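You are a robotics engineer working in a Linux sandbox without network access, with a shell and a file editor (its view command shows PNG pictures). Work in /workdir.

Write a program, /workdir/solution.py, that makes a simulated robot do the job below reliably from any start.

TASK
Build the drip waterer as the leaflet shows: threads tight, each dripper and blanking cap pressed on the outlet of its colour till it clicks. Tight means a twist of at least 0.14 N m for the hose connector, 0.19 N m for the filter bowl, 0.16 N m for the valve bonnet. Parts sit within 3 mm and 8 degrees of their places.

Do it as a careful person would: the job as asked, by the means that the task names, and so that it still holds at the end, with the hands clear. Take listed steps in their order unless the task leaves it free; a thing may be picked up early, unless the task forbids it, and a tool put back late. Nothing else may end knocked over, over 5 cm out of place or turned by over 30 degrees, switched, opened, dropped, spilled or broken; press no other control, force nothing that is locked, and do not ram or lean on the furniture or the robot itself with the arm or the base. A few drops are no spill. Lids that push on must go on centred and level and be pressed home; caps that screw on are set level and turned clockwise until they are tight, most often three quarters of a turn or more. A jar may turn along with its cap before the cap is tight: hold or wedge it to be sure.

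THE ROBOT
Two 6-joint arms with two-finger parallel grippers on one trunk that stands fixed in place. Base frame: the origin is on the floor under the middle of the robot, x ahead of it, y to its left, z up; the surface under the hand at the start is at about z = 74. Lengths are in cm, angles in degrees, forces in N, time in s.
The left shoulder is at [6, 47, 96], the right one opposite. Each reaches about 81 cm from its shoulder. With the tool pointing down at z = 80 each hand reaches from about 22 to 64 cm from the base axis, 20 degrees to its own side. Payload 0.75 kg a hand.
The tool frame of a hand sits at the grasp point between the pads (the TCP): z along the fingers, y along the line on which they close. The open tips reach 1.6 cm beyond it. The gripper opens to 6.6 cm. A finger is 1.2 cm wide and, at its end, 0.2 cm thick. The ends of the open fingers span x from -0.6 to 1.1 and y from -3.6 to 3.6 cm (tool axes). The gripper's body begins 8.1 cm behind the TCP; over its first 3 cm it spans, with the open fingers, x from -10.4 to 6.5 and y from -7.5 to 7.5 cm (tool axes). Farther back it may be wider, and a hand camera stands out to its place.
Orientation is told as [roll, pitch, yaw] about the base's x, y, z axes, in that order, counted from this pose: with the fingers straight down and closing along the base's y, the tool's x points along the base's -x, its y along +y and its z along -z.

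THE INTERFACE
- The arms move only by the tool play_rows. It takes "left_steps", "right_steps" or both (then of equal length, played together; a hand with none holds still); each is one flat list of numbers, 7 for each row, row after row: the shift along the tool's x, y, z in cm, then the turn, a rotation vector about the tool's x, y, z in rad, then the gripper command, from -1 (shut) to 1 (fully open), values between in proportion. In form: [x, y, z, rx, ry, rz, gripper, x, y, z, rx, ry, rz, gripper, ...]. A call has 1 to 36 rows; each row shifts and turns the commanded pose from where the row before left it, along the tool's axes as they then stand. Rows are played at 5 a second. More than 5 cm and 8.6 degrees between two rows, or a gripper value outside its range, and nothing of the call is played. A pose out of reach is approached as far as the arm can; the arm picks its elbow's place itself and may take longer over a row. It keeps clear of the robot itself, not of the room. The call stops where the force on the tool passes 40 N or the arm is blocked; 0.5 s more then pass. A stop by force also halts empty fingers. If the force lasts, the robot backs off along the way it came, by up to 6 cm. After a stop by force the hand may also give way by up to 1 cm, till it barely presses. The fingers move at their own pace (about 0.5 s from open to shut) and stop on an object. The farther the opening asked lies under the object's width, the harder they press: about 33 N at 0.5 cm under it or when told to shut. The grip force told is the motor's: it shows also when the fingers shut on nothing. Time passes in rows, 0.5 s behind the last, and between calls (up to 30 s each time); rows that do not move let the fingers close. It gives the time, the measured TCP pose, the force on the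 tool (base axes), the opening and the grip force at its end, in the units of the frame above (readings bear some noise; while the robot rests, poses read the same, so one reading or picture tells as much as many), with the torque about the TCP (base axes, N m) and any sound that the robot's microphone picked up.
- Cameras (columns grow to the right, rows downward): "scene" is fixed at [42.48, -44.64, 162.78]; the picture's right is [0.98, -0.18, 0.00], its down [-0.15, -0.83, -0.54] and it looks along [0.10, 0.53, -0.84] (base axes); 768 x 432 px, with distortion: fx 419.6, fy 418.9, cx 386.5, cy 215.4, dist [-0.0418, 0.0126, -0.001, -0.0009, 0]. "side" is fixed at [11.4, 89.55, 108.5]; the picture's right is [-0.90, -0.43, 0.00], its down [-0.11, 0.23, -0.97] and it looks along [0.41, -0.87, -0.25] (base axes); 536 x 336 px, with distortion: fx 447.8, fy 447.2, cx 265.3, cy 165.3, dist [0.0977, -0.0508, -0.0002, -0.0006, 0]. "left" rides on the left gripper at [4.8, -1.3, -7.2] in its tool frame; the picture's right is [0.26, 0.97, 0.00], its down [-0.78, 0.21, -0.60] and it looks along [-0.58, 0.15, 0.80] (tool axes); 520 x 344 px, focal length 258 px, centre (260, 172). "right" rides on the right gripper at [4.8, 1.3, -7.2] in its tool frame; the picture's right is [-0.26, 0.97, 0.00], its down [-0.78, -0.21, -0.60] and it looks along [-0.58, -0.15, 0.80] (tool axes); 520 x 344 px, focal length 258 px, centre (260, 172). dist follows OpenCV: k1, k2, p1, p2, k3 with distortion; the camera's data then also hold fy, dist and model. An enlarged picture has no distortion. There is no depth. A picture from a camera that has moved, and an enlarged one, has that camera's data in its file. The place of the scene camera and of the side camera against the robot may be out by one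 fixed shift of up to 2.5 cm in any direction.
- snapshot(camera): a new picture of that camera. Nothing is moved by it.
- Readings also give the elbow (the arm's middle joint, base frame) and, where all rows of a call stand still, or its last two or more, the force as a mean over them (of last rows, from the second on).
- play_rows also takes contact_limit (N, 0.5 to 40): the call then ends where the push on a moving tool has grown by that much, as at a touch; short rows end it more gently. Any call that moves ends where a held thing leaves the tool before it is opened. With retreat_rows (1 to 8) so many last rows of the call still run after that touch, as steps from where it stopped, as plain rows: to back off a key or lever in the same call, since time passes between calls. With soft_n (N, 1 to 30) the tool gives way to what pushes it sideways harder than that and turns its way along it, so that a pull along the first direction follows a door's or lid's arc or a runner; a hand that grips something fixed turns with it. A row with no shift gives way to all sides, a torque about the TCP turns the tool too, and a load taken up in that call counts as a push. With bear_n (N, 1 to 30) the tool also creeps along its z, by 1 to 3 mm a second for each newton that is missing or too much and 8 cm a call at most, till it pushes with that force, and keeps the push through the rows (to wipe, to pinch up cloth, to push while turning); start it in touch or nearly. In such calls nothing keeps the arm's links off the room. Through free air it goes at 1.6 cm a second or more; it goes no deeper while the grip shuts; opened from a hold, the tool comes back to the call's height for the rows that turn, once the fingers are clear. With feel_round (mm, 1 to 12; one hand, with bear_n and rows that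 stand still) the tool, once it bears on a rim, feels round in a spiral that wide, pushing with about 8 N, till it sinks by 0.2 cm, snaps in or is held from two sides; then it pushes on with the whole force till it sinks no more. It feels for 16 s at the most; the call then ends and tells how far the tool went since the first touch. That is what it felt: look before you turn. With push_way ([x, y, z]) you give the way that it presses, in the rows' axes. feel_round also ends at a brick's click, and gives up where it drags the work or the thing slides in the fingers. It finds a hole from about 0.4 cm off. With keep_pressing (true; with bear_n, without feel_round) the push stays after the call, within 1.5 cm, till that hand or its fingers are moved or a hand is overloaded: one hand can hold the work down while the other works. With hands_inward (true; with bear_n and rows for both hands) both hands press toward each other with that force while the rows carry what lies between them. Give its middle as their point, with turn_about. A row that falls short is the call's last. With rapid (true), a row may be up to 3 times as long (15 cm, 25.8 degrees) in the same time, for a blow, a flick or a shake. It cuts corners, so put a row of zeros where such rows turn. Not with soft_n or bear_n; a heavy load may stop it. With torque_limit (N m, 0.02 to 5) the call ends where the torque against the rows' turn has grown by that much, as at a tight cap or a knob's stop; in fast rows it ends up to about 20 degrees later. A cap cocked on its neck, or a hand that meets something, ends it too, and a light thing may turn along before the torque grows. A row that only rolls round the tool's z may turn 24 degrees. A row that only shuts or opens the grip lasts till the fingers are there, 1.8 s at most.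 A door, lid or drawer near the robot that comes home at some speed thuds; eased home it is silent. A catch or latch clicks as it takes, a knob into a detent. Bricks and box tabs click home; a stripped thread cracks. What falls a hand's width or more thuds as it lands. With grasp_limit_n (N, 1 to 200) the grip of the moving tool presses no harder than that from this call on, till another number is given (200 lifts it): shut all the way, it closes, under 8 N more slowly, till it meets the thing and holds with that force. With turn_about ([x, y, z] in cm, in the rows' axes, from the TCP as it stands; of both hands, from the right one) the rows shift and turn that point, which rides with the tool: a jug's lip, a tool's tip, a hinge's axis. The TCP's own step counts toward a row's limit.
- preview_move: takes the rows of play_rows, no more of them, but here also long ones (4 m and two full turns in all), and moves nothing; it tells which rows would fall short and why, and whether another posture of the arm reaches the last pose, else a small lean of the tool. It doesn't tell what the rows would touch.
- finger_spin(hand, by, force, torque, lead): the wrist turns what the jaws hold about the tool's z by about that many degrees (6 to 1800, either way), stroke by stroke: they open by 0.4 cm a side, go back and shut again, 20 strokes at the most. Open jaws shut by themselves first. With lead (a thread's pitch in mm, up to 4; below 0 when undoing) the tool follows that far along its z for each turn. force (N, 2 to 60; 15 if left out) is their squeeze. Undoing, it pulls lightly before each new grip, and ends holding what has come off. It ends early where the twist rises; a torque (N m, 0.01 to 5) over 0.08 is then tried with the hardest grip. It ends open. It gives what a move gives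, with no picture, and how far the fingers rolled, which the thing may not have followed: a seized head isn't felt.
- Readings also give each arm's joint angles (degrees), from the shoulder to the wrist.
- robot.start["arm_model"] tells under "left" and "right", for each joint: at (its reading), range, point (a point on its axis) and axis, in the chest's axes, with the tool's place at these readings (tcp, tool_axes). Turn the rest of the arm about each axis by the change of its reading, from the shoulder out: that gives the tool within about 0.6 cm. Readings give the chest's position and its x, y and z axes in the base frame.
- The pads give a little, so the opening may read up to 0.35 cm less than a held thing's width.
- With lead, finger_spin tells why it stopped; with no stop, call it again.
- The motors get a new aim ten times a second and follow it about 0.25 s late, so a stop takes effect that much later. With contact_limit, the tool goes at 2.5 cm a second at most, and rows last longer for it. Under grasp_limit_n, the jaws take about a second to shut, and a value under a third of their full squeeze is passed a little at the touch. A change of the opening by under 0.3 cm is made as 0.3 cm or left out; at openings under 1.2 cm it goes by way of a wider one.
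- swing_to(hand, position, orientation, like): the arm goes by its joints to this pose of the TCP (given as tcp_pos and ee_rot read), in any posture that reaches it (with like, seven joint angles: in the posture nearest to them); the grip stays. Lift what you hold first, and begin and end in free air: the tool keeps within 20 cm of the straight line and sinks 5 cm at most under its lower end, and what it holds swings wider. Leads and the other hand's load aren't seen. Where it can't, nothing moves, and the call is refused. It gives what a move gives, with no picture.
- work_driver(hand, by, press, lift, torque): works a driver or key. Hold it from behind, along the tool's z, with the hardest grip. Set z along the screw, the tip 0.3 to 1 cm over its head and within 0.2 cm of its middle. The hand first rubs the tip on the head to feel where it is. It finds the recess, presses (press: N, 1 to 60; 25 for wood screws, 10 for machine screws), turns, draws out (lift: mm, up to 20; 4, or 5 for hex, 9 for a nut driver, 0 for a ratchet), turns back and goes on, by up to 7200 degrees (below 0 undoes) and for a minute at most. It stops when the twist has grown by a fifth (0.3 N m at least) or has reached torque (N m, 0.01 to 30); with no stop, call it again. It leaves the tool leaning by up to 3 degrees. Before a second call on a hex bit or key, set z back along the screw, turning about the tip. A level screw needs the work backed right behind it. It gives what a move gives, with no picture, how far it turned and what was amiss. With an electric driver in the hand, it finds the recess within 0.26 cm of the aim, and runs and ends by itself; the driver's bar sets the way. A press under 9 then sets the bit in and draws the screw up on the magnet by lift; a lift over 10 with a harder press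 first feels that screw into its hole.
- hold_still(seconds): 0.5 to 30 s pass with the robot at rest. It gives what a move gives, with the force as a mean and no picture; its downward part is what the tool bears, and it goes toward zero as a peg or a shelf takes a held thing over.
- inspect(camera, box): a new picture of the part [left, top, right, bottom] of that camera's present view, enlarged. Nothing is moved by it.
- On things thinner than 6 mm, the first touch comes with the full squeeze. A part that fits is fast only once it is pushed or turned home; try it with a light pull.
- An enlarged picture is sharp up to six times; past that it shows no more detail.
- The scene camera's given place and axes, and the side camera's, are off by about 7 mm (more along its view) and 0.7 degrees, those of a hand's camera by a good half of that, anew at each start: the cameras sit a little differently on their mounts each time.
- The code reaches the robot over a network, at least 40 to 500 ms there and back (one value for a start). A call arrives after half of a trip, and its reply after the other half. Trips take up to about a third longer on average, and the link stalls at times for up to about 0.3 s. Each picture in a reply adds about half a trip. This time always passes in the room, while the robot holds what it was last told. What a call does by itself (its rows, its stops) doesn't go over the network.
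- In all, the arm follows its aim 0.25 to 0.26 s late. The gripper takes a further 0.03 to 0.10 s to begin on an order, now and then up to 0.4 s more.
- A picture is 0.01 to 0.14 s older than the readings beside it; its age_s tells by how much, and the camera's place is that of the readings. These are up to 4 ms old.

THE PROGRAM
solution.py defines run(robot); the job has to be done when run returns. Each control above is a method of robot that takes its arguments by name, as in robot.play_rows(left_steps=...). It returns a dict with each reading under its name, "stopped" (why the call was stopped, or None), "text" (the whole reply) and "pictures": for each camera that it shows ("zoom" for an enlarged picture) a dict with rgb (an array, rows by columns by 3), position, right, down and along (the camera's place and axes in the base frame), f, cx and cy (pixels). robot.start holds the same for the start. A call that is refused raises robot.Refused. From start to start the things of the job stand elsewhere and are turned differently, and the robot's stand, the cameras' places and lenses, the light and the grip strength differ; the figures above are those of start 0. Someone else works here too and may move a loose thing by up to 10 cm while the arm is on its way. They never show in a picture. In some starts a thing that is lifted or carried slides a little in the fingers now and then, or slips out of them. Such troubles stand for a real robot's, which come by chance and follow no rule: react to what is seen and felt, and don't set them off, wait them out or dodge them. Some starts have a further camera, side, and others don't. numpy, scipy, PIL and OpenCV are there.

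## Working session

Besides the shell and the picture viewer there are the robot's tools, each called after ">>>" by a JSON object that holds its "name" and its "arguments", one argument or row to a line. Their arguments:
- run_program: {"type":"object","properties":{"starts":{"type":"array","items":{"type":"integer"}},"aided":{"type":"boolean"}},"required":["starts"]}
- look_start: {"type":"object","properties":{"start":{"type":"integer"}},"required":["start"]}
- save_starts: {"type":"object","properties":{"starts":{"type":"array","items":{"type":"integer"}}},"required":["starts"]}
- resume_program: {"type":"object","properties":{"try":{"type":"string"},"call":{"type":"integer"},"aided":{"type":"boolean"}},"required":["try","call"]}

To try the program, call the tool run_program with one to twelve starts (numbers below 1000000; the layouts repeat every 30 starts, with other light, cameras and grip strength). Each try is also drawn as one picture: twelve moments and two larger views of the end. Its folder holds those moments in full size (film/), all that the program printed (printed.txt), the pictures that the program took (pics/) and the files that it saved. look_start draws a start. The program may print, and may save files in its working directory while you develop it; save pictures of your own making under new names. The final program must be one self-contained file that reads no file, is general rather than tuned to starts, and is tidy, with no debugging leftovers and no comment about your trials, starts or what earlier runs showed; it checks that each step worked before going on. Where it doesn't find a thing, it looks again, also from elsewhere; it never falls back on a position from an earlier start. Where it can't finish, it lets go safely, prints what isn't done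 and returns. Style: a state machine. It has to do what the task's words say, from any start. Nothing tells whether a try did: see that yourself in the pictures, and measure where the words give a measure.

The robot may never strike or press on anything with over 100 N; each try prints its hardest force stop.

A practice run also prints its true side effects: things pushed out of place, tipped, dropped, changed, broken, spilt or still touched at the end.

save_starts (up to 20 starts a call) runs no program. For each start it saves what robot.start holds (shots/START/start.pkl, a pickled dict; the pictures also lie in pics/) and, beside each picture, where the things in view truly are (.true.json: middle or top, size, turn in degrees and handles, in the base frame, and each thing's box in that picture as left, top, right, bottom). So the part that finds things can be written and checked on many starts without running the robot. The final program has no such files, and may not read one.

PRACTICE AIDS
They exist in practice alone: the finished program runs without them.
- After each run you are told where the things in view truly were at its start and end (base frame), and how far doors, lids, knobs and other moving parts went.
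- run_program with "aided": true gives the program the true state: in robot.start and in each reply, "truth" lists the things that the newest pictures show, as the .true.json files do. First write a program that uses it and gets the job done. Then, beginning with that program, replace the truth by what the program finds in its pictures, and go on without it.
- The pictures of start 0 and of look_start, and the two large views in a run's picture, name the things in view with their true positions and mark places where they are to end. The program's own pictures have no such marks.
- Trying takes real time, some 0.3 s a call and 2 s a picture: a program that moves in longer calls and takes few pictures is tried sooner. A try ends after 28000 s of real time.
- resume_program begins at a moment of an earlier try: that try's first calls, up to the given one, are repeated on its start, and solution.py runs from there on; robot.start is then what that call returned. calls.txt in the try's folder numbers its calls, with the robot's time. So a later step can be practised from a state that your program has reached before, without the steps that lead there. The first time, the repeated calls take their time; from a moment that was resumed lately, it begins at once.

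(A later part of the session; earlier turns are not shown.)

```bash
cd /workdir; ls; wc -l src/*.py dev/*.py; cat dev/build.sh
```

```text
__pycache__
dev
pics
runs
shots
solution.py
src
start0
tmp
   109 src/a_geometry.py
   101 src/b_picture.py
   230 src/c_manifold.py
   157 src/d_parts.py
   294 src/e_arm.py
    68 src/f_calibration.py
   213 src/g_planning.py
   493 src/h_job.py
    11 dev/calls.py
    70 dev/common.py
    20 dev/geo.py
    49 dev/harness.py
    32 dev/lib0.py
    70 dev/lib1.py
    57 dev/load.py
    18 dev/mont.py
     5 dev/resume.py
    12 dev/show.py
     6 dev/startinfo.py
    57 dev/trace.py
    12 dev/truth_eyes.py
  2084 total
#!/bin/bash
# build.sh [extra files...]: src + extras -> solution.py
cd /workdir; cat src/*.py "$@" > solution.py; python3 -m py_compile solution.py && wc -l solution.py
```

```bash
cd /workdir; cat src/a_geometry.py src/b_picture.py src/c_manifold.py
```

```text
"""Builds the drip waterer of the leaflet with a two-armed robot.

Lengths are in cm, angles in rad and forces in N.  Poses are 4 x 4 matrices.
"""
import collections
import contextlib
import functools
import itertools

import cv2
import numpy as np
from scipy.spatial import ConvexHull
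from scipy.spatial.transform import Rotation

DEG = np.pi / 180
TABLE = 74.0
UP = np.array([0.0, 0.0, 1.0])
TOOL_DOWN = np.diag([-1.0, 1.0, -1.0])


# ---------------------------------------------------------------- geometry

def rot_x(a):
    c, s = np.cos(a), np.sin(a)
    return np.array([[1, 0, 0], [0, c, -s], [0, s, c]])


def rot_y(a):
    c, s = np.cos(a), np.sin(a)
    return np.array([[c, 0, s], [0, 1, 0], [-s, 0, c]])


def rot_z(a):
    c, s = np.cos(a), np.sin(a)
    return np.array([[c, -s, 0], [s, c, 0], [0, 0, 1]])


def turn(vector):
    return Rotation.from_rotvec(vector).as_matrix()


def turn_vector(matrix):
    return Rotation.from_matrix(matrix).as_rotvec()


def frame(rotation=None, position=(0, 0, 0)):
    pose = np.eye(4)
    if rotation is not None:
        pose[:3, :3] = rotation
    pose[:3, 3] = position
    return pose


def inverse(pose):
    return frame(pose[:3, :3].T, -pose[:3, :3].T @ pose[:3, 3])


def apply(pose, points):
    return np.asarray(points, float) @ pose[:3, :3].T + pose[:3, 3]


def step_pose(step):
    """The pose made of a shift step[:3] and a turn step[3:]."""
    return frame(turn(step[3:]), step[:3])


def pose_step(pose):
    return np.concatenate([pose[:3, 3], turn_vector(pose[:3, :3])])


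def shifted(pose, shift):
    return frame(pose[:3, :3], pose[:3, 3] + shift)


def norm(vector):
    return float(np.linalg.norm(vector))


def unit(vectors):
    vectors = np.asarray(vectors, float)
    return vectors / np.maximum(np.linalg.norm(vectors, axis=-1, keepdims=True), 1e-9)


def wrap(angle):
    return (angle + np.pi) % (2 * np.pi) - np.pi


def heading(vector):
    return float(np.arctan2(vector[1], vector[0]))


def angle_between(a, b):
    return float(np.arccos(np.clip(unit(a) @ unit(b), -1, 1)))


def turn_onto(a, b):
    """The smallest turn that takes direction a to direction b."""
    return turn(unit(np.cross(a, b)) * angle_between(a, b))


def circle(count):
    a = (np.arange(count) + 0.5) * 2 * np.pi / count
    return np.stack([np.cos(a), np.sin(a), 0 * a], -1)


def on_table(x, y, yaw=0.0):
    return frame(rot_z(yaw), (x, y, TABLE))


# ---------------------------------------------------------------- pictures

TONES = np.array([[0.2, 0.6, 0.4], [0.2, -0.6, 0.4], [0.2, 0.0, -0.8]], np.float32)


class Picture:
    """A picture with its pinhole model; points are given in the camera's frame."""

    def __init__(self, data):
        self.f, self.centre = float(data["f"]), np.array([data["cx"], data["cy"]]) - 0.5
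        self.rgb = np.ascontiguousarray(data["rgb"], np.uint8)
        if "dist" in data:
            seen = np.array([[self.f, 0, self.centre[0]], [0, data.get("fy", self.f), self.centre[1]], [0, 0, 1]])
            ideal = seen.copy()
            ideal[1, 1] = self.f
            self.rgb = cv2.undistort(self.rgb, seen, np.array(data["dist"], float), None, ideal)
        u, _, v = np.linalg.svd(np.array([data["right"], data["down"], data["along"]], float).T)
        self.pose = frame(u @ v, data["position"])
        self.size = np.array(self.rgb.shape[1::-1])
        self.colour = cv2.GaussianBlur(self.rgb.astype(np.float32), (0, 0), 0.6)
        self.value = self.colour.max(axis=2)
        self.tones = self.colour @ TONES
        self.hidden, self.solids = np.zeros(self.value.shape, np.uint8), []

    def project(self, points):
        return self.centre + self.f * points[..., :2] / np.maximum(points[..., 2:], 0.5)

    def rays(self, pixels):
        flat = (np.asarray(pixels, float) - self.centre) / self.f
        return np.concatenate([flat, np.ones_like(flat[..., :1])], -1)

    def hide(self, points, margin):
        """Marks the convex hull of the points as a thing in the way."""
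        self.solids.append(ConvexHull(points).equations)
        hull = cv2.convexHull(np.round(self.project(points)).astype(np.int32))
        cv2.fillConvexPoly(self.hidden, hull, 1)
        cv2.polylines(self.hidden, [hull], True, 1, max(1, int(round(2 * margin * self.f))))

    def shows(self, pixels, border=2):
        inside = np.all((pixels >= border) & (pixels <= self.size - 1 - border), axis=-1)
        spot = np.clip(np.round(pixels), 0, self.size - 1).astype(int)
        return inside & (self.hidden[spot[..., 1], spot[..., 0]] == 0)

    def sees(self, points):
        """Which points lie in view, with no marked thing before them."""
        pixels = self.project(points)
        seen = np.all((pixels >= 2) & (pixels <= self.size - 3), axis=-1) & (points[:, 2] > 2)
        for faces in self.solids:
            rate = points @ faces[:, :3].T
            crossing = -faces[:, 3] / np.where(np.abs(rate) < 1e-9, 1e-9, rate)
            enter, leave = np.where(rate < 0, crossing, 0).max(1), np.where(rate < 0, 1, crossing).min(1)
            seen &= enter > np.minimum(leave, 0.98)
        return seen


def sample(image, pixels):
    """Image values at a 2-d array of pixel positions."""
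    return cv2.remap(image, np.ascontiguousarray(pixels, np.float32), None, cv2.INTER_LINEAR,
                     borderMode=cv2.BORDER_REPLICATE)


def peak(scores, offsets):
    """Place and height of the maximum of each row, and whether it lies inside the row."""
    rows = np.arange(len(scores))
    best = scores.argmax(axis=1)
    mid = np.clip(best, 1, scores.shape[1] - 2)
    a, b, c = scores[rows, mid - 1], scores[rows, mid], scores[rows, mid + 1]
    fraction = np.clip(0.5 * (a - c) / np.minimum(a - 2 * b + c, -1e-9), -1, 1)
    return offsets[mid] + fraction * (offsets[1] - offsets[0]), b, best == mid


def normal_rows(picture, points, normals):
    """How the pixels move along their normals with a shift and a turn about the camera."""
    x, y, z = points.T
    by_shift = picture.f / z[:, None] * np.stack(
        [normals[:, 0], normals[:, 1], -(normals[:, 0] * x + normals[:, 1] * y) / z], -1)
    return np.hstack([by_shift, np.cross(points, by_shift)])


def image_normals(picture, points, tangents):
    along = unit(picture.project(points + 0.01 * tangents) - picture.project(points))
    return np.stack([along[:, 1], -along[:, 0]], -1)


def hits_cylinder(points, eye, centre, radius, top):
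    """Whether an upright cylinder stands between each point and the eye above it."""
    way = eye - points
    last = np.clip((top - points[:, 2]) / np.maximum(way[:, 2], 1e-6), 0, 1)
    start = points[:, :2] - centre
    t = np.clip(-(start * way[:, :2]).sum(1) / np.maximum((way[:, :2] ** 2).sum(1), 1e-9), 0, last)
    return (last > 0) & (np.linalg.norm(start + t[:, None] * way[:, :2], axis=1) < radius)


def hits_box(points, eye, low, high):
    way = eye - points
    way = np.where(np.abs(way) < 1e-9, 1e-9, way)
    a, b = (low - points) / way, (high - points) / way
    enter, leave = np.minimum(a, b).max(axis=1), np.maximum(a, b).min(axis=1)
    return (enter < leave) & (leave > 0) & (enter < 1)


# ---------------------------------------------------------------- the manifold
# Its frame: origin under the middle of the plate, x from the tap to the outlets, z up.

PLATE = np.array([[-17.5, -6.25, 0.25], [17.5, 6.25, 1.78]])
BLOCK = np.array([[2.4, -5.6, 0.0], [16.8, 5.6, 5.8]])
PIPE = np.array([[-15.0, -1.3, 0.0], [3.0, 1.3, 5.1]])
SEAT_Z, NECK_Z, POST_RADIUS = 5.8, 7.0, 0.4
PORTS = {"tap": (-14.8, 1.7, 1.0), "filter": (-8.0, 2.6, 1.87), "valve": (-1.2, 1.85, 1.28)}
OUTLETS = [(x, y) for y in (2.6, -2.6) for x in (5.0, 9.6, 14.2)]
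RING_RADIUS, RING_WIDTH = 1.495, 0.43

# Printed words (middle x, middle y, z, letter height), and the straight strokes of their letters.
WORDS = [("TAP", -14.8, -4.686, 1.83, 0.849), ("FILTER", -8.0, -4.686, 1.83, 0.849),
         ("VALVE", -1.2, -4.686, 1.83, 0.849), ("FERN", 5.0, 0.353, 5.83, 0.587),
         ("SHUT", 9.6, 0.353, 5.83, 0.587), ("BASIL", 14.2, 0.353, 5.83, 0.584),
         ("SHUT", 5.0, -4.847, 5.83, 0.587), ("POTHOS", 9.6, -4.847, 5.83, 0.55),
         ("CACTUS", 14.2, -4.847, 5.83, 0.55)]
STEM = (0.2, 0.1, 0.2, 0.9)
LETTERS = {
    "A": (1.050, [(0.19, 0.15, 0.40, 0.75), (0.86, 0.15, 0.65, 0.75)]),
    "B": (1.050, [STEM, (0.35, 0.08, 0.65, 0.08), (0.35, 0.92, 0.6, 0.92)]),
    "C": (1.050, [(0.165, 0.35, 0.165, 0.65)]),
    "E": (0.969, [STEM, (0.4, 0.08, 0.85, 0.08), (0.4, 0.92, 0.82, 0.92)]),
    "F": (0.888, [STEM, (0.4, 0.92, 0.77, 0.92)]),
    "H": (1.050, [STEM, (0.85, 0.1, 0.85, 0.9), (0.38, 0.51, 0.67, 0.51)]),
    "I": (0.404, [STEM]),
    "L": (0.888, [STEM, (0.4, 0.08, 0.77, 0.08)]),
    "N": (1.050, [(0.19, 0.1, 0.19, 0.55), (0.86, 0.45, 0.86, 0.9)]),
    "O": (1.131, [(0.165, 0.35, 0.165, 0.65), (0.965, 0.35, 0.965, 0.65)]),
    "P": (0.969, [STEM, (0.35, 0.92, 0.6, 0.92)]),
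    "R": (1.050, [STEM, (0.35, 0.92, 0.65, 0.92)]),
    "S": (0.969, []),
    "T": (0.888, [(0.444, 0.1, 0.444, 0.75), (0.08, 0.92, 0.8, 0.92)]),
    "U": (1.050, [(0.19, 0.35, 0.19, 0.9), (0.85, 0.35, 0.85, 0.9)]),
    "V": (0.969, [(0.16, 0.85, 0.35, 0.33), (0.81, 0.85, 0.62, 0.33)]),
}
KERNED = ("TA", "LT", "VA", "LV")


def printed_lines():
    """Points, tangents and widths of the bright lines printed on the manifold."""
    points, tangents, widths = [], [], []
    for word, x, y, z, height in WORDS:
        pen, strokes = 0.0, []
        for i, letter in enumerate(word):
            advance, shape = LETTERS[letter]
            strokes += [np.add(stroke, (pen, 0, pen, 0)) for stroke in shape]
            pen += advance - (0.108 if word[i:i + 2] in KERNED else 0)
        for stroke in strokes:
            a, b = (np.append((end - (pen / 2, 0.5)) * height + (x, y), z) for end in (stroke[:2], stroke[2:]))
            count = int(np.ceil(norm(b - a) / 0.22))
            for t in (np.arange(count) + 0.5) / count:
                points.append(a + t * (b - a))
                tangents.append(unit(b - a))
                widths.append(0.2 * height)
    for x, y in OUTLETS:
        for way in circle(28):
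            points.append(way * RING_RADIUS + (x, y, 5.83))
            tangents.append(np.cross(UP, way))
            widths.append(RING_WIDTH)
    return np.array(points), np.array(tangents), np.array(widths)


def plate_border():
    """Points on the plate's border at table height, with their outward directions."""
    points, outward = [], []
    for axis in (0, 1):
        for sign in (-1, 1):
            for t in np.arange(PLATE[0, 1 - axis] + 0.6, PLATE[1, 1 - axis] - 0.5, 0.7):
                point, way = np.zeros(3), np.zeros(3)
                point[axis], point[1 - axis], way[axis] = sign * PLATE[1, axis], t, sign
                points.append(point)
                outward.append(way)
    return np.array(points), np.array(outward)


LINE_POINTS, LINE_TANGENTS, LINE_WIDTHS = printed_lines()
BORDER_POINTS, BORDER_OUTWARD = plate_border()
BODY_CYLINDERS = ([((x, 0), radius, SEAT_Z) for x, radius, _ in PORTS.values()]
                  + [((x, 0), radius, NECK_Z) for x, _, radius in PORTS.values()]
                  + [(outlet, POST_RADIUS, NECK_Z) for outlet in OUTLETS])


def unblocked(points, eye, mounted):
    """Which points the eye sees past the manifold's body and the (centre, radius, top) cylinders on it."""
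    blocked = hits_box(points, eye, *BLOCK) | hits_box(points, eye, *PIPE)
    for centre, radius, top in BODY_CYLINDERS + list(mounted):
        blocked |= hits_cylinder(points, eye, centre, radius + 0.15, top)
    return ~blocked


def plate_outline(eye, mounted):
    """The visible outline of the plate: its lower edge on the sides that face the eye, else its upper edge."""
    sight = unit(eye - BORDER_POINTS)
    facing = (sight * BORDER_OUTWARD).sum(1)
    side_on = np.sqrt(facing ** 2 + sight[:, 2] ** 2)
    bevel = 0.2
    levels = np.where(facing > 0, PLATE[0, 2] + bevel, PLATE[1, 2] - bevel)
    points = BORDER_POINTS - bevel * BORDER_OUTWARD + levels[:, None] * UP
    points = points + bevel * (sight[:, 2:] * BORDER_OUTWARD - facing[:, None] * UP) / side_on[:, None]
    keep = unblocked(points, eye, mounted) & unblocked(points + 0.5 * BORDER_OUTWARD, eye, mounted)
    return points[keep], BORDER_OUTWARD[keep]


def search_manifold(picture, guess, covariance, mounted):
    """Coarse manifold poses in the camera's frame: an annealed random search about the guess."""
    eye = inverse(guess)[:3, 3]
    bright = LINE_POINTS[unblocked(LINE_POINTS, eye, mounted)][::2]
    border, outward = plate_outline(eye, mounted)
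    points = apply(guess, np.vstack([bright, border - 0.45 * outward, border + 0.45 * outward]))
    cuts = np.cumsum([len(bright), len(border)])
    scale = picture.f / norm(eye)
    size = int(0.9 * scale) | 1
    ground = cv2.morphologyEx(picture.value, cv2.MORPH_OPEN, np.ones((size, size), np.uint8))
    level = 0.5 * np.percentile(picture.value[picture.hidden == 0], 90)
    dark = np.clip((level - ground) / (0.3 * level) + 0.5, 0, 1).astype(np.float32)
    lines = (np.clip((picture.value - ground) / (0.8 * level) - 0.2, 0, 1) * dark).astype(np.float32)
    shown = (picture.hidden == 0).astype(np.float32)
    random = np.random.default_rng(0)
    root = np.linalg.cholesky(covariance)
    draws = random.normal(size=(2500, 6)) * 1.2
    draws[0] = 0
    for stage, blur in enumerate((0.7, 0.6, 0.5, 0.4, 0.3, 0.25, 0.2, 0.15, 0.12, 0.1)):
        maps = [np.pad(cv2.GaussianBlur(m * shown, (0, 0), blur * scale), 1) for m in (lines, dark - 0.5)]
        steps = draws @ root.T
        moved = np.einsum("kij,nj->kni", Rotation.from_rotvec(steps[:, 3:]).as_matrix(), points) + steps[:, None, :3]
        on_lines, inside, outside = np.split(picture.project(moved) + 1, cuts, axis=1)
        scores = 3 * sample(maps[0], on_lines).sum(1) - 0.5 * (draws ** 2).sum(1)
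        if len(border):
            scores += sample(maps[1], inside).sum(1) - sample(maps[1], outside).sum(1)
        elite = draws[np.argsort(-scores)[:40]]
        spread = np.cov(elite.T) * 0.4 + np.eye(6) * (0.1 * blur) ** 2
        draws = np.vstack([elite, np.repeat(elite, 15, 0) + random.multivariate_normal(np.zeros(6), spread, 600)])
    return step_pose(root @ elite[0]) @ guess


def manifold_marks(picture, pose, mounted, reach):
    """Finds the printed lines and the plate's outline within reach (cm) of where the pose puts them.

    Gives the model points, the image normals, the pixels found, their weights, which of them are
    printed lines, and the number of line points that should have shown."""
    eye = inverse(pose)[:3, 3]
    free = unblocked(LINE_POINTS, eye, mounted)
    border, outward = plate_outline(eye, mounted)
    model = np.vstack([LINE_POINTS[free], border])
    across = np.vstack([np.cross(LINE_TANGENTS[free], UP), outward]) @ pose[:3, :3].T
    widths = np.concatenate([LINE_WIDTHS[free], np.full(len(border), 0.2)])
    is_line = np.arange(len(model)) < free.sum()
    points = apply(pose, model)
    pixels = picture.project(points)
    normals = image_normals(picture, points, np.cross(pose[:3, 2], across))
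    per_cm = ((picture.project(points + 0.01 * across) - pixels) * normals).sum(1) * 100
    normals, per_cm = normals * np.sign(per_cm)[:, None], np.abs(per_cm)
    flank = np.maximum(widths * per_cm, 1.6)
    keep = (picture.shows(pixels + normals * flank[:, None]) & picture.shows(pixels - normals * flank[:, None])
            & (points[:, 2] > 3) & (widths * per_cm > 0.9))
    model, pixels, normals, per_cm, flank, is_line = (a[keep] for a in (model, pixels, normals, per_cm, flank, is_line))
    if not len(model):
        return model, normals, pixels, per_cm, is_line, 0
    offsets = np.linspace(-1, 1, 21)
    span = np.maximum(reach * per_cm, 1.5)

    def profile(shift):
        distance = offsets * span[:, None] + (shift * flank)[:, None]
        return sample(picture.value, pixels[:, None] + distance[..., None] * normals[:, None])

    left, right = profile(-1), profile(1)
    middle = (profile(-0.4) + profile(0) + profile(0.4)) / 3
    scores = np.where(is_line[:, None], middle - (left + right) / 2, (profile(0.5) - profile(-0.5)))
    place, height, inner = peak(scores, offsets)
    best = np.arange(len(model)), scores.argmax(axis=1)
    clear = np.where(is_line, (middle - np.maximum(left, right))[best] > 0.3 * height, left[best] < 0.6 * right[best])
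    good = inner & clear & (height > 12)
    weights = np.where(is_line, 1.0, 0.3) / (0.3 + 0.012 * per_cm) ** 2
    found = pixels + (place * span)[:, None] * normals
    return model[good], normals[good], found[good], weights[good], is_line[good], int(is_line.sum())


def fit_manifold(pictures, guess, covariance, mounted=(), start=None):
    """The manifold's pose in the camera's frame, its information matrix and the share of lines found."""
    pose = guess if start is None else start
    prior = np.linalg.inv(covariance)
    information, matched, expected = np.zeros((6, 6)), 0, 0
    for reach in (0.35, 0.25, 0.15, 0.1, 0.1):
        marks = [manifold_marks(picture, pose, mounted, reach) for picture in pictures]
        for _ in range(3):
            information, pull, matched = np.zeros((6, 6)), np.zeros(6), 0
            for picture, (model, normals, found, weights, is_line, _) in zip(pictures, marks):
                points = apply(pose, model)
                miss = ((found - picture.project(points)) * normals).sum(1)
                rows = normal_rows(picture, points, normals)
                tolerance = 0.25 * reach * picture.f / points[:, 2] + 0.15
                robust = weights / (1 + (miss / tolerance) ** 2) ** 2
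                information += rows.T @ (rows * robust[:, None])
                pull += rows.T @ (miss * robust)
                matched += int((is_line & (np.abs(miss) < 1.5 * tolerance)).sum())
            pull -= prior @ pose_step(pose @ inverse(guess))
            pose = step_pose(np.linalg.solve(information + prior, pull)) @ pose
        expected = sum(mark[5] for mark in marks)
    return pose, information, matched, expected




def spot_manifold(picture):
    """The middle and the long way of the dark oblong on the table, or None where the picture shows none."""
    xs, ys = np.arange(20, 95, 0.5), np.arange(-35, 60, 0.5)
    grid = np.stack(np.meshgrid(xs, ys, [TABLE + 3], indexing="ij"), -1)[:, :, 0]
    pixels = picture.project(apply(inverse(picture.pose), grid))
    shown, value = picture.shows(pixels), sample(picture.value, pixels)
    dark = np.where(value < 0.5 * np.percentile(value[shown], 75), 1.0, -1.0) * shown
    near = np.stack(np.meshgrid(*[np.arange(-23, 23.1, 0.5)] * 2, [0], indexing="ij"), -1)[:, :, 0]
    best, place = 0.0, None
    for yaw in np.arange(-180, 0, 4) * DEG:
        beyond = (np.abs(near @ rot_z(yaw)) - PLATE[1])[..., :2].max(-1)
        scores = cv2.filter2D(dark, -1, (beyond < 0) - 1.0 * ((beyond > 1) & (beyond < 4)), borderType=0)
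        i, j = np.unravel_index(scores.argmax(), scores.shape)
        if scores[i, j] > max(best, 0.8 * (beyond < 0).sum()):
            best, place = scores[i, j], (xs[i], ys[j], yaw)
    return place


def ring_colours(picture, pose, mounted):
    """The colours that the picture shows on each outlet's ring."""
    eye, colours = inverse(pose)[:3, 3], []
    for outlet in OUTLETS:
        points = circle(24) * RING_RADIUS + (*outlet, SEAT_Z)
        pixels = picture.project(apply(pose, points))
        colours.append(sample(picture.colour, pixels[None])[0][picture.shows(pixels) & unblocked(points, eye, mounted)])
    return colours
```

```bash
cd /workdir; cat src/d_parts.py src/e_arm.py
```

```text
# ---------------------------------------------------------------- the parts
# A part's frame: origin in the middle of its foot, z along its axis.

class Kind:
    """A kind of part: a stack of (radius, top, colour) cylinders, and how it is gripped."""

    def __init__(self, name, stack, bore, tips, squeeze):
        self.name, self.bore, self.tips, self.squeeze = name, bore, tips, squeeze
        self.radii = np.array([layer[0] for layer in stack])
        self.levels = np.array([0.0] + [layer[1] for layer in stack])
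        self.colours = [layer[2] for layer in stack]
        self.radius, self.height = self.radii.max(), self.levels[-1]

    def layers(self):
        return zip(self.radii, self.levels[:-1], self.levels[1:], self.colours)

    def hull(self):
        return np.vstack([circle(12) * radius + level * UP for radius, *levels, _ in self.layers() for level in levels])

    def hides(self, points, eye):
        """Whether the part stands between each point and the eye."""
        way = eye - points
        rise = np.where(np.abs(way[:, 2]) < 1e-6, 1e-6, way[:, 2])
        nearest = -(points[:, :2] * way[:, :2]).sum(1) / np.maximum((way[:, :2] ** 2).sum(1), 1e-9)
        hidden = np.zeros(len(points), bool)
        for radius, low, high, _ in self.layers():
            ends = np.clip(np.sort([(low + 0.01 - points[:, 2]) / rise, (high - 0.01 - points[:, 2]) / rise], 0), 0, 1)
            closest = points[:, :2] + np.clip(nearest, *ends)[:, None] * way[:, :2]
            hidden |= (ends[1] > ends[0]) & (np.linalg.norm(closest, axis=1) < radius - 0.01)
        return hidden

    def edges(self, eye, spacing=0.16):
        """Points and tangents on the rims, colour borders and flanks that the eye sees."""
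        rims = [(self.radii[0], 0.0), (self.radii[-1], self.height)]
        rims += [(self.bore, self.height)] if self.bore else []
        rims += [(max(self.radii[k - 1:k + 1]), self.levels[k]) for k in range(1, len(self.radii))]
        points, tangents = [], []
        for radius, level in rims:
            ways = circle(int(2 * np.pi * radius / spacing))
            points.append(ways * radius + level * UP)
            tangents.append(np.cross(UP, ways))
        for radius, low, high, _ in self.layers():
            if norm(eye[:2]) > 1.5 * radius:
                levels = np.arange(low + spacing, high - spacing / 2, spacing)[:, None]
                for side in (-1, 1):
                    angle = heading(eye) + side * np.arccos(radius / norm(eye[:2]))
                    points.append(radius * rot_z(angle)[:, 0] + levels * UP)
                    tangents.append(np.tile(UP, (len(levels), 1)))
        points, tangents = np.vstack(points), np.vstack(tangents)
        seen = ~self.hides(points, eye)
        return points[seen], tangents[seen]


SCREEN = Kind("filter screen", [(1.37, 0.57, "white"), (1.34, 2.3, "slate"), (1.37, 2.87, "white"),
                                (1.34, 4.63, "slate"), (1.4, 5.2, "white")], 1.15, 2.8, 14)
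BOWL = Kind("filter bowl", [(2.39, 5.98, "teal"), (2.22, 6.2, "teal")], 0, 3.4, 25)
PISTON = Kind("valve piston", [(0.87, 0.37, "brass"), (0.92, 0.67, "black"), (0.9, 2.39, "brass"),
                               (0.4, 3.28, "brass"), (0.31, 3.4, "brass")], 0, 1.45, 16)
SPRING = Kind("valve spring", [(0.73, 1.9, "steel")], 0.55, 0.7, 8)
BONNET = Kind("valve bonnet", [(1.79, 4.9, "grey"), (1.61, 5.1, "grey")], 0, 3.2, 25)
CONNECTOR = Kind("hose connector", [(1.62, 1.7, "orange"), (1.45, 1.9, "orange"), (0.79, 2.7, "orange"),
                                    (0.98, 2.9, "orange"), (0.79, 3.62, "orange"), (0.88, 3.82, "black"),
                                    (0.8, 4.18, "orange"), (0.72, 4.3, "orange")], 0.43, 0.6, 25)
DRIPPERS = {colour: Kind(colour + " dripper", [(1.18, 1.8, colour), (1.0, 2.0, colour), (0.3, 2.95, colour),
                                               (0.2, 3.1, colour)], 0, 0.65, 25)
            for colour in ("red", "green", "yellow", "blue")}
CAP = Kind("blanking cap", [(0.93, 1.6, "white"), (0.74, 1.8, "white")], 0, 0.55, 25)
LEFT_KINDS = [SCREEN, BOWL, PISTON, SPRING, BONNET, CONNECTOR]
RIGHT_KINDS = [*DRIPPERS.values(), CAP]


def visible_edges(picture, kind, pose):
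    """The edges of a part (its pose in the camera's frame) that the picture can show."""
    points, tangents = kind.edges(inverse(pose)[:3, 3])
    keep = picture.sees(apply(pose, points))
    return points[keep], tangents[keep]


def edge_field(picture, pose, kind, margin):
    """Thin edges about a part as doubled-angle vectors, with the corner of that cut-out."""
    middle = apply(pose, kind.height / 2 * UP)
    half = (np.hypot(kind.radius, kind.height / 2) + margin) * picture.f / max(middle[2], 3) * 1.3
    low = np.clip(picture.project(middle) - half, 0, picture.size - 8).astype(int)
    high = np.clip(picture.project(middle) + half, low + 8, picture.size).astype(int)
    scale = picture.f / max(middle[2], 3)
    tones = cv2.GaussianBlur(picture.tones[low[1]:high[1], low[0]:high[0]], (0, 0), max(0.4, 0.025 * scale))
    dx, dy = (cv2.Sobel(tones, cv2.CV_32F, *order, scale=0.125) for order in ((1, 0), (0, 1)))
    field = np.dstack([(dx * dx - dy * dy).sum(2), 2 * (dx * dy).sum(2)])
    energy = np.linalg.norm(field, axis=2)
    around = cv2.dilate(energy, np.ones((max(3, int(0.1 * scale) | 1),) * 2, np.uint8))
    return field / (around + (80 / max(scale, 20)) ** 2)[..., None], low, scale


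def search_part(picture, kind, guess, modes):
    """Coarse weights of the modes (steps of one standard deviation in the part's frame) that fit the picture."""
    points, tangents = visible_edges(picture, kind, guess)
    if len(points) < 10:
        return np.zeros(len(modes))
    spread = np.linalg.norm(modes[:, :3], axis=1).max()
    field, corner, scale = edge_field(picture, guess, kind, 3 * spread)
    random = np.random.default_rng(0)
    draws = random.normal(size=(1200, len(modes))) * 1.2
    draws[0] = 0
    for blur in np.geomspace(np.clip(0.35 * spread, 0.06, 0.2), 0.035, 5):
        soft = np.pad(cv2.GaussianBlur(field, (0, 0), max(blur * scale, 0.5)) * (blur / 0.035) ** 0.7,
                      ((1, 1), (1, 1), (0, 0)))
        steps = draws @ modes
        turns = guess[:3, :3] @ Rotation.from_rotvec(steps[:, 3:]).as_matrix()
        moved = points @ turns.transpose(0, 2, 1) + apply(guess, steps[:, :3])[:, None]
        pixels = picture.project(moved)
        along = unit(picture.project(moved + 0.01 * tangents @ turns.transpose(0, 2, 1)) - pixels)
        found = sample(soft, pixels - corner + 1)
        match = found[..., 0] * (along[..., 1] ** 2 - along[..., 0] ** 2) - 2 * found[..., 1] * along.prod(-1)
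        elite = draws[np.argsort(0.5 * (draws ** 2).sum(1) - 60 * match.mean(1))[:25]]
        scatter = 0.3 * np.cov(elite.T) + np.diag((0.4 * blur / np.abs(modes * (1, 1, 1, 2, 2, 2)).max(1)).clip(0, 0.3) ** 2)
        draws = np.vstack([elite, np.repeat(elite, 12, 0) + random.multivariate_normal(0 * elite[0], scatter, 300)])
    return elite[0]


def part_marks(picture, kind, pose, reach):
    """The part's edge points, their image normals and how far (cm) the picture's edges lie off them."""
    model, tangents = visible_edges(picture, kind, pose)
    if len(model) < 10:
        return np.zeros((0, 3)), np.zeros((0, 2)), np.zeros((0, 2)), np.zeros(0, bool)
    points = apply(pose, model)
    pixels, normals = picture.project(points), image_normals(picture, points, tangents @ pose[:3, :3].T)
    scale = picture.f / points[:, 2]
    offsets, span, flank = np.linspace(-1, 1, 15), np.maximum(reach * scale, 1.6), np.maximum(0.03 * scale, 0.8)
    places = pixels[:, None] + (offsets * span[:, None])[..., None] * normals[:, None]
    across, along = (normals * flank[:, None])[:, None], (normals[:, ::-1] * (-1, 1) * 0.05 * scale[:, None])[:, None]
    step = sum(sample(picture.tones, places + k * along + across) - sample(picture.tones, places + k * along - across)
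               for k in (-1, 0, 1)) / 3
    place, height, inner = peak(np.linalg.norm(step, axis=2) * (1 - 0.3 * offsets ** 2), offsets)
    return model, normals, pixels + (place * span)[:, None] * normals, inner & (height > 4)


def fit_part(picture, kind, guess, modes):
    """The part's pose in the camera's frame, and the share of its edges that the picture bears out."""
    weights, support = search_part(picture, kind, guess, modes), 0.0
    for reach in (0.12, 0.09, 0.07, 0.06):
        model, normals, found, good = part_marks(picture, kind, guess @ step_pose(weights @ modes), reach)
        if not len(model):
            return guess, 0.0
        for _ in range(3):
            pose = guess @ step_pose(weights @ modes)
            points = apply(pose, model)
            scale = picture.f / points[:, 2]
            miss = ((found - picture.project(points)) * normals).sum(1) / scale
            by_shift = normal_rows(picture, points, normals)[:, :3] / scale[:, None] @ pose[:3, :3]
            rows = np.hstack([by_shift, np.cross(model, by_shift)]) @ modes.T
            tolerance = np.maximum(0.45 * reach, 0.6 / scale)
            trust = good / (1 + (miss / tolerance) ** 2) ** 2 / (2 * tolerance) ** 2
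            weights = weights + np.linalg.solve(rows.T @ (rows * trust[:, None]) + np.eye(len(modes)),
                                                rows.T @ (miss * trust) - weights)
            support = float(np.mean(good & (np.abs(miss) < 1.3 * tolerance)))
    return guess @ step_pose(weights @ modes), support

# ---------------------------------------------------------------- the arms

UPPER_ARM, FOREARM, HAND = np.array([5.955, 0.0, 30.0]), 30.0, 19.98
JOINT_LOW = np.array([-165, -95, 30, -165, 15, -168]) * DEG
JOINT_HIGH = np.array([165, 67.5, 165, 165, 120, 168]) * DEG
FULL_OPENING, FULL_SQUEEZE = 6.6, 200
TRAVEL_Z = TABLE + 19
STIFFNESS = np.array([250, 500, 330, 120, 160, 60]) / DEG
BACK_OFF = np.array([0.6, -2.8, -1.5, 0.8, 1.8, 1.0]) * DEG
# Corners of a finger in the tool's frame; y counts outward from its pad.
FINGER = np.array([(0.4, 0, 1.6), (-0.4, 0, 1.6), (0.4, 0.25, 1.6), (1.6, 0, -2.5), (1.6, 2.6, -2.5),
                   (-1, 0, -4), (-1, 4, -4), (1.5, 0, -5.5), (1.5, 4, -5.5)])


def chain(shoulder, q):
    """The tool's pose, and a point and the axis of each joint."""
    r1 = rot_z(q[0])
    r2 = r1 @ rot_y(q[1])
    r3 = r2 @ rot_y(q[2])
    r4 = r3 @ rot_z(q[3])
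    r5 = r4 @ rot_y(q[4])
    elbow = shoulder + r2 @ UPPER_ARM
    wrist = elbow + FOREARM * r3[:, 2]
    return (frame(r5 @ rot_z(q[5]), wrist + HAND * r5[:, 2]),
            np.array([shoulder, shoulder, elbow, wrist, wrist, wrist]),
            np.array([r1[:, 2], r1[:, 1], r1[:, 1], r3[:, 2], r4[:, 1], r5[:, 2]]))


def forward(shoulder, q):
    return chain(shoulder, q)[0]


def rows_between(shoulder, path):
    """The tool's shift and turn from each set of joint angles to the next."""
    poses = [forward(shoulder, q) for q in path]
    return np.array([pose_step(inverse(a) @ b) for a, b in zip(poses, poses[1:])])


def backward(shoulder, pose):
    """The elbow-up joint angles for a tool pose; the arm is stretched where it falls short."""
    wrist = pose[:3, 3] - HAND * pose[:3, 2] - shoulder
    upper, crook = norm(UPPER_ARM), np.arctan2(UPPER_ARM[0], UPPER_ARM[2])
    bend = np.arccos(np.clip((wrist @ wrist - upper ** 2 - FOREARM ** 2) / (2 * upper * FOREARM), -1, 1))
    lean = np.arctan2(norm(wrist[:2]), wrist[2]) - np.arctan2(FOREARM * np.sin(bend), upper + FOREARM * np.cos(bend))
    m = (rot_z(heading(wrist)) @ rot_y(lean + bend)).T @ pose[:3, :3]
    return np.array([heading(wrist), lean - crook, bend + crook, np.arctan2(m[1, 2], m[0, 2]),
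                     np.arccos(np.clip(m[2, 2], -1, 1)), np.arctan2(m[2, 1], -m[2, 0])])


def tool_pose(position, yaw, tilt=0.0, spin=0.0):
    """Fingers down, leaning by tilt so that they point toward yaw, then spun about their axis."""
    return frame(rot_z(yaw) @ rot_y(-tilt) @ rot_z(spin) @ TOOL_DOWN, position)


def usual_lag(q, way):
    """How far friction and weight keep the joints behind their aims after a move that way."""
    load = 5.4 * np.sin(q[1] + 0.2) + 4.1 * np.sin(q[1] + q[2])
    rising = np.array([0.17, 1.3 - 0.18 * load, 0.5, 0.1, 0.25, 0.25])
    falling = np.array([-0.17, -0.2 - 0.26 * load, -0.5, -0.1, -0.35, -0.25])
    return np.where(way > 0, rising, falling) * DEG


def deflection(shoulder, q, force):
    """How far the joints' aims have to lead for the tool to exert the force."""
    pose, points, axes = chain(shoulder, q)
    return np.cross(axes, pose[:3, 3] - points) @ force / STIFFNESS


class Dropped(Exception):
    """The held thing has left the fingers."""


class Obstructed(Exception):
    """A move was stopped by force, or fell short."""


class Arm:
    """One arm.  Its poses are true ones: the readings corrected by the joint offsets found for it."""

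    def __init__(self, robot, side):
        start = robot.start
        self.robot, self.side = robot, side
        self.sign = 1 if side == "left" else -1
        self.shoulder = np.array(start["chest position"]) + start["arm_model"][side]["point"][1]
        self.base, self.offsets, self.mount = self.shoulder, np.zeros(6), np.eye(4)
        self.opening, self.squeeze, self.snapped = FULL_OPENING, FULL_SQUEEZE, False
        self.update(start)
        self.camera_place = inverse(self.reading) @ Picture(start["pictures"][side]).pose
        self.resume(0.75 * DEG)

    def update(self, reply):
        angles = Rotation.from_euler("xyz", reply[self.side + "_ee_rot"], degrees=True)
        self.reading = frame(angles.as_matrix() @ TOOL_DOWN, reply[self.side + "_tcp_pos"])
        self.joints = backward(self.shoulder, self.reading)
        self.width = reply[self.side + "_grip_width"]
        self.force = np.array(reply[self.side + "_force"])
        self.twist = reply[self.side + "_ft_torque"][2]
        self.reply = reply

    @property
    def pose(self):
        return forward(self.base, self.joints + self.offsets)

    @property
    def camera(self):
        """The hand camera's pose in the tool's frame."""
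        return self.camera_place @ self.mount

    def joints_for(self, pose):
        return backward(self.base, pose) - self.offsets

    def reaches(self, pose):
        q = self.joints_for(pose)
        return bool(np.all((q > JOINT_LOW) & (q < JOINT_HIGH)))

    def bearing(self, position):
        return heading(np.asarray(position)[:2] - self.shoulder[:2])

    def raised(self, pose, level):
        """The pose lifted to the level, and drawn in as far as the arm needs to reach it there."""
        pose = shifted(pose, max(level - pose[2, 3], 0) * UP)
        inward = unit((self.shoulder - pose[:3, 3]) * (1, 1, 0))
        for _ in range(80):
            if self.joints_for(pose)[2] > JOINT_LOW[2]:
                break
            pose = shifted(pose, 0.25 * inward)
        return pose

    def column(self, pose):
        """Joint angles from the pose up to the height of travel."""
        levels = np.linspace(pose[2, 3], max(TRAVEL_Z, pose[2, 3]), int(max(TRAVEL_Z - pose[2, 3], 0) / 1.7) + 2)
        return [self.joints_for(self.raised(pose, level)) for level in levels]

    def play(self, aims, **options):
        """Plays one row for each set of joint aims; tells whether it got through without meeting a given limit."""
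        grip = 2 * self.opening / FULL_OPENING - 1
        for first in range(0, len(aims), 36):
            path = [self.aim] + list(aims[first:first + 36])
            rows = np.ravel([[*step, grip] for step in rows_between(self.shoulder, path)]).tolist()
            self.update(self.robot.play_rows(**{self.side + "_steps": rows}, grasp_limit_n=self.squeeze, **options))
            self.snapped |= "snap" in self.reply["text"] or "click" in self.reply["text"]
            stop = self.reply["stopped"] or ("out of reach" if "out of reach" in self.reply["text"] else None)
            if stop and "torque_limit" in options and "measured one" not in stop:
                self.aim = np.append(self.joints[:5] + self.lag[:5], self.joints[5])
                return False
            if stop:
                self.resume()
                raise (Dropped if "left the tool" in stop else Obstructed)(stop)
            self.aim, self.lag = path[-1], path[-1] - self.joints
        return True

    def resume(self, sag=0.0):
        """Takes up the aim again after the robot has ended or steered a move by itself."""
        self.aim = self.joints - (0, sag, 0, 0, 0, 0)
        self.lag, self.way = self.aim - self.joints, np.zeros(6)

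    def follow(self, path):
        """Moves through the joint angles of the path, with the aims leading by the joints' friction."""
        lag, last, way, aims = self.aim - self.joints, self.joints, self.way.copy(), []
        ahead = list(path[1:]) + [path[-1]]
        for q, following in zip(path, ahead):
            change = following - last
            turned = (np.abs(change) > 0.25 * DEG) & (np.sign(change) != way)
            way = np.where(turned, np.sign(change), way)
            lag = np.where(turned, usual_lag(q, way), lag + usual_lag(q, way) - usual_lag(last, way))
            aims.append(q + lag)
            last = q
        self.way = way
        self.play(self.divided(aims))

    def divided(self, aims):
        """The aims, with more put between those that lie too far apart for one row."""
        rows, last = [], self.aim
        for aim in aims:
            for count in itertools.count(1):
                between = [last + (aim - last) * k / count for k in range(count + 1)]
                steps = rows_between(self.shoulder, between)
                if np.all(np.linalg.norm(steps.reshape(-1, 2, 3), axis=2) < (4.6, 8.2 * DEG)):
                    break
            rows += between[1:]
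            last = aim
        return rows

    def swing(self, goal):
        """Moves joint by joint to the pose, easing in and out, and no lower than both ends."""
        change, floor = self.joints_for(goal) - self.joints, min(goal[2, 3], self.pose[2, 3])
        rows = max(norm(goal[:3, 3] - self.pose[:3, 3]) / 3.0, np.abs(change / (1, 1, 1, 1, 1, 1.3)).max() / (5.5 * DEG))
        shares = np.linspace(0, 1, int(rows) + 3)[1:]
        path = [self.joints + share * change for share in 0.5 * shares + 0.25 * (1 - np.cos(np.pi * shares))]
        poses = [forward(self.base, q + self.offsets) for q in path]
        self.way = np.zeros(6)
        self.follow([q if pose[2, 3] > floor - 1 else self.joints_for(self.raised(pose, floor - 1))
                     for q, pose in zip(path, poses)])
        doubt = self.joints + usual_lag(self.joints, change) - self.aim
        self.aim = self.aim + np.where(np.abs(change) > 4 * DEG, doubt - np.clip(doubt, -0.3 * DEG, 0.3 * DEG), 0)

    def rise(self):
        if self.pose[2, 3] < TRAVEL_Z - 2:
            self.follow(self.column(self.pose)[1:])

    def travel(self, goal):
        """Moves to the pose over everything that stands on the table."""
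        self.rise()
        self.swing(self.raised(goal, TRAVEL_Z))
        if goal[2, 3] < TRAVEL_Z:
            self.follow(self.column(goal)[-2::-1])

    def park(self):
        self.travel(tool_pose((25, 37 * self.sign, 108), 0))

    def slide(self, *goals):
        """Moves along straight lines through the poses."""
        start, poses = self.pose, []
        for goal in goals:
            shift, twist = goal[:3, 3] - start[:3, 3], turn_vector(goal[:3, :3] @ start[:3, :3].T)
            count = int(max(norm(shift) / 1.5, norm(twist) / (5 * DEG))) + 1
            poses += [frame(turn(twist * k / count) @ start[:3, :3], start[:3, 3] + shift * k / count)
                      for k in range(1, count + 1)]
            start = goal
        self.follow([self.joints_for(pose) for pose in poses])

    def miss(self, goal, point):
        """The shift and turn (base axes) that a point of the tool still lacks."""
        pose = self.pose
        return np.concatenate([apply(goal, point) - apply(pose, point), turn_vector(goal[:3, :3] @ pose[:3, :3].T)])

    def push(self, shift, step=0.3, roll=0.0, roll_step=20 * DEG, **options):
        """Shifts the aim along a straight line, as it stands: friction and contact forces stay as they are."""
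        pose, count = self.pose, int(max(norm(shift) / step, abs(roll) / roll_step)) + 1
        lag = self.aim - self.joints
        aims = [self.joints_for(shifted(pose, np.multiply(shift, k / count))) + lag for k in range(1, count + 1)]
        return self.play([aim + (0, 0, 0, 0, 0, roll * (k + 1) / count) for k, aim in enumerate(aims)], **options)

    def sink_to(self, level):
        """Lowers the tool till it stands at the level."""
        self.push((level - self.pose[2, 3] + 0.1) * UP, 0.45)
        for _ in range(3):
            if self.pose[2, 3] > level + 0.08:
                self.push(max(level - self.pose[2, 3], -0.25) * UP)

    def bear(self, force):
        """Adds to the force that the tool exerts on what it touches."""
        self.ease(self.aim + deflection(self.shoulder, self.joints, np.asarray(force, float)))

    def ease(self, aim):
        self.play(self.divided([self.aim + (aim - self.aim) * k / 3 for k in (1, 2, 3)]))

    def drag(self, shift):
        """Pulls what the fingers hold across the table."""
        start, lag, way = self.pose[:3, 3], self.lag, unit(shift)
        self.bear(16 * way + 6 * UP)
        for _ in range(int(norm(shift)) + 6):
            gone = self.pose[:3, 3] - start
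            if gone @ way > norm(shift) - 0.3:
                break
            astray = gone - (gone @ way) * way
            self.push(min(1.8, norm(shift) - gone @ way) * way - np.clip(0.6 * astray, -0.7, 0.7), 0.5)
        self.ease(self.joints + lag)

    def settle(self, goal, point=(0, 0, 0), across=0.05, height=0.2, tries=8):
        """Brings a point of the tool to where the goal puts it, coming from above each time.

        The joints stick and slip, so each try backs off and comes in from the same side."""
        limits = np.array([across, across, height, 0.6 * DEG, 0.6 * DEG, 2 * DEG])
        target, self.way = self.joints_for(goal), -np.sign(BACK_OFF)
        lag = usual_lag(target, self.way)
        for attempt in range(tries):
            self.play(self.divided([target + lag + share * BACK_OFF for share in (1, 1, 0.7, 0.45, 0.2, 0)]))
            miss = self.miss(goal, point) / limits
            if max(norm(miss[:2]), abs(miss[2]), norm(miss[3:5]) / 1.5) < 1 + 0.15 * attempt:
                break
            lag = lag + np.clip(target - self.joints, -DEG, DEG) * (1.0, 0.7, 0.5)[min(attempt, 2)]

    def set_fingers(self, opening, squeeze=None):
        self.opening = float(np.clip(opening, 0, FULL_OPENING))
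        self.squeeze = squeeze or self.squeeze
        self.play([self.aim] * 2)

    def photograph(self, box=None):
        """A picture of the hand's camera, or of a part of its view, with the fingers masked."""
        self.play([self.aim])
        if box is None:
            reply, name = self.robot.snapshot(camera=self.side), self.side
        else:
            reply, name = self.robot.inspect(camera=self.side, box=[int(edge) for edge in box]), "zoom"
        picture = Picture(reply["pictures"][name])
        self.reading = picture.pose @ inverse(self.camera_place)
        self.joints = backward(self.shoulder, self.reading)
        picture.pose = self.pose @ self.camera
        for side in (-1, 1):
            corners = (FINGER + (0, self.width / 2, 0)) * (1, side, 1)
            picture.hide(apply(inverse(self.camera), corners), 0.02)
        return picture
```

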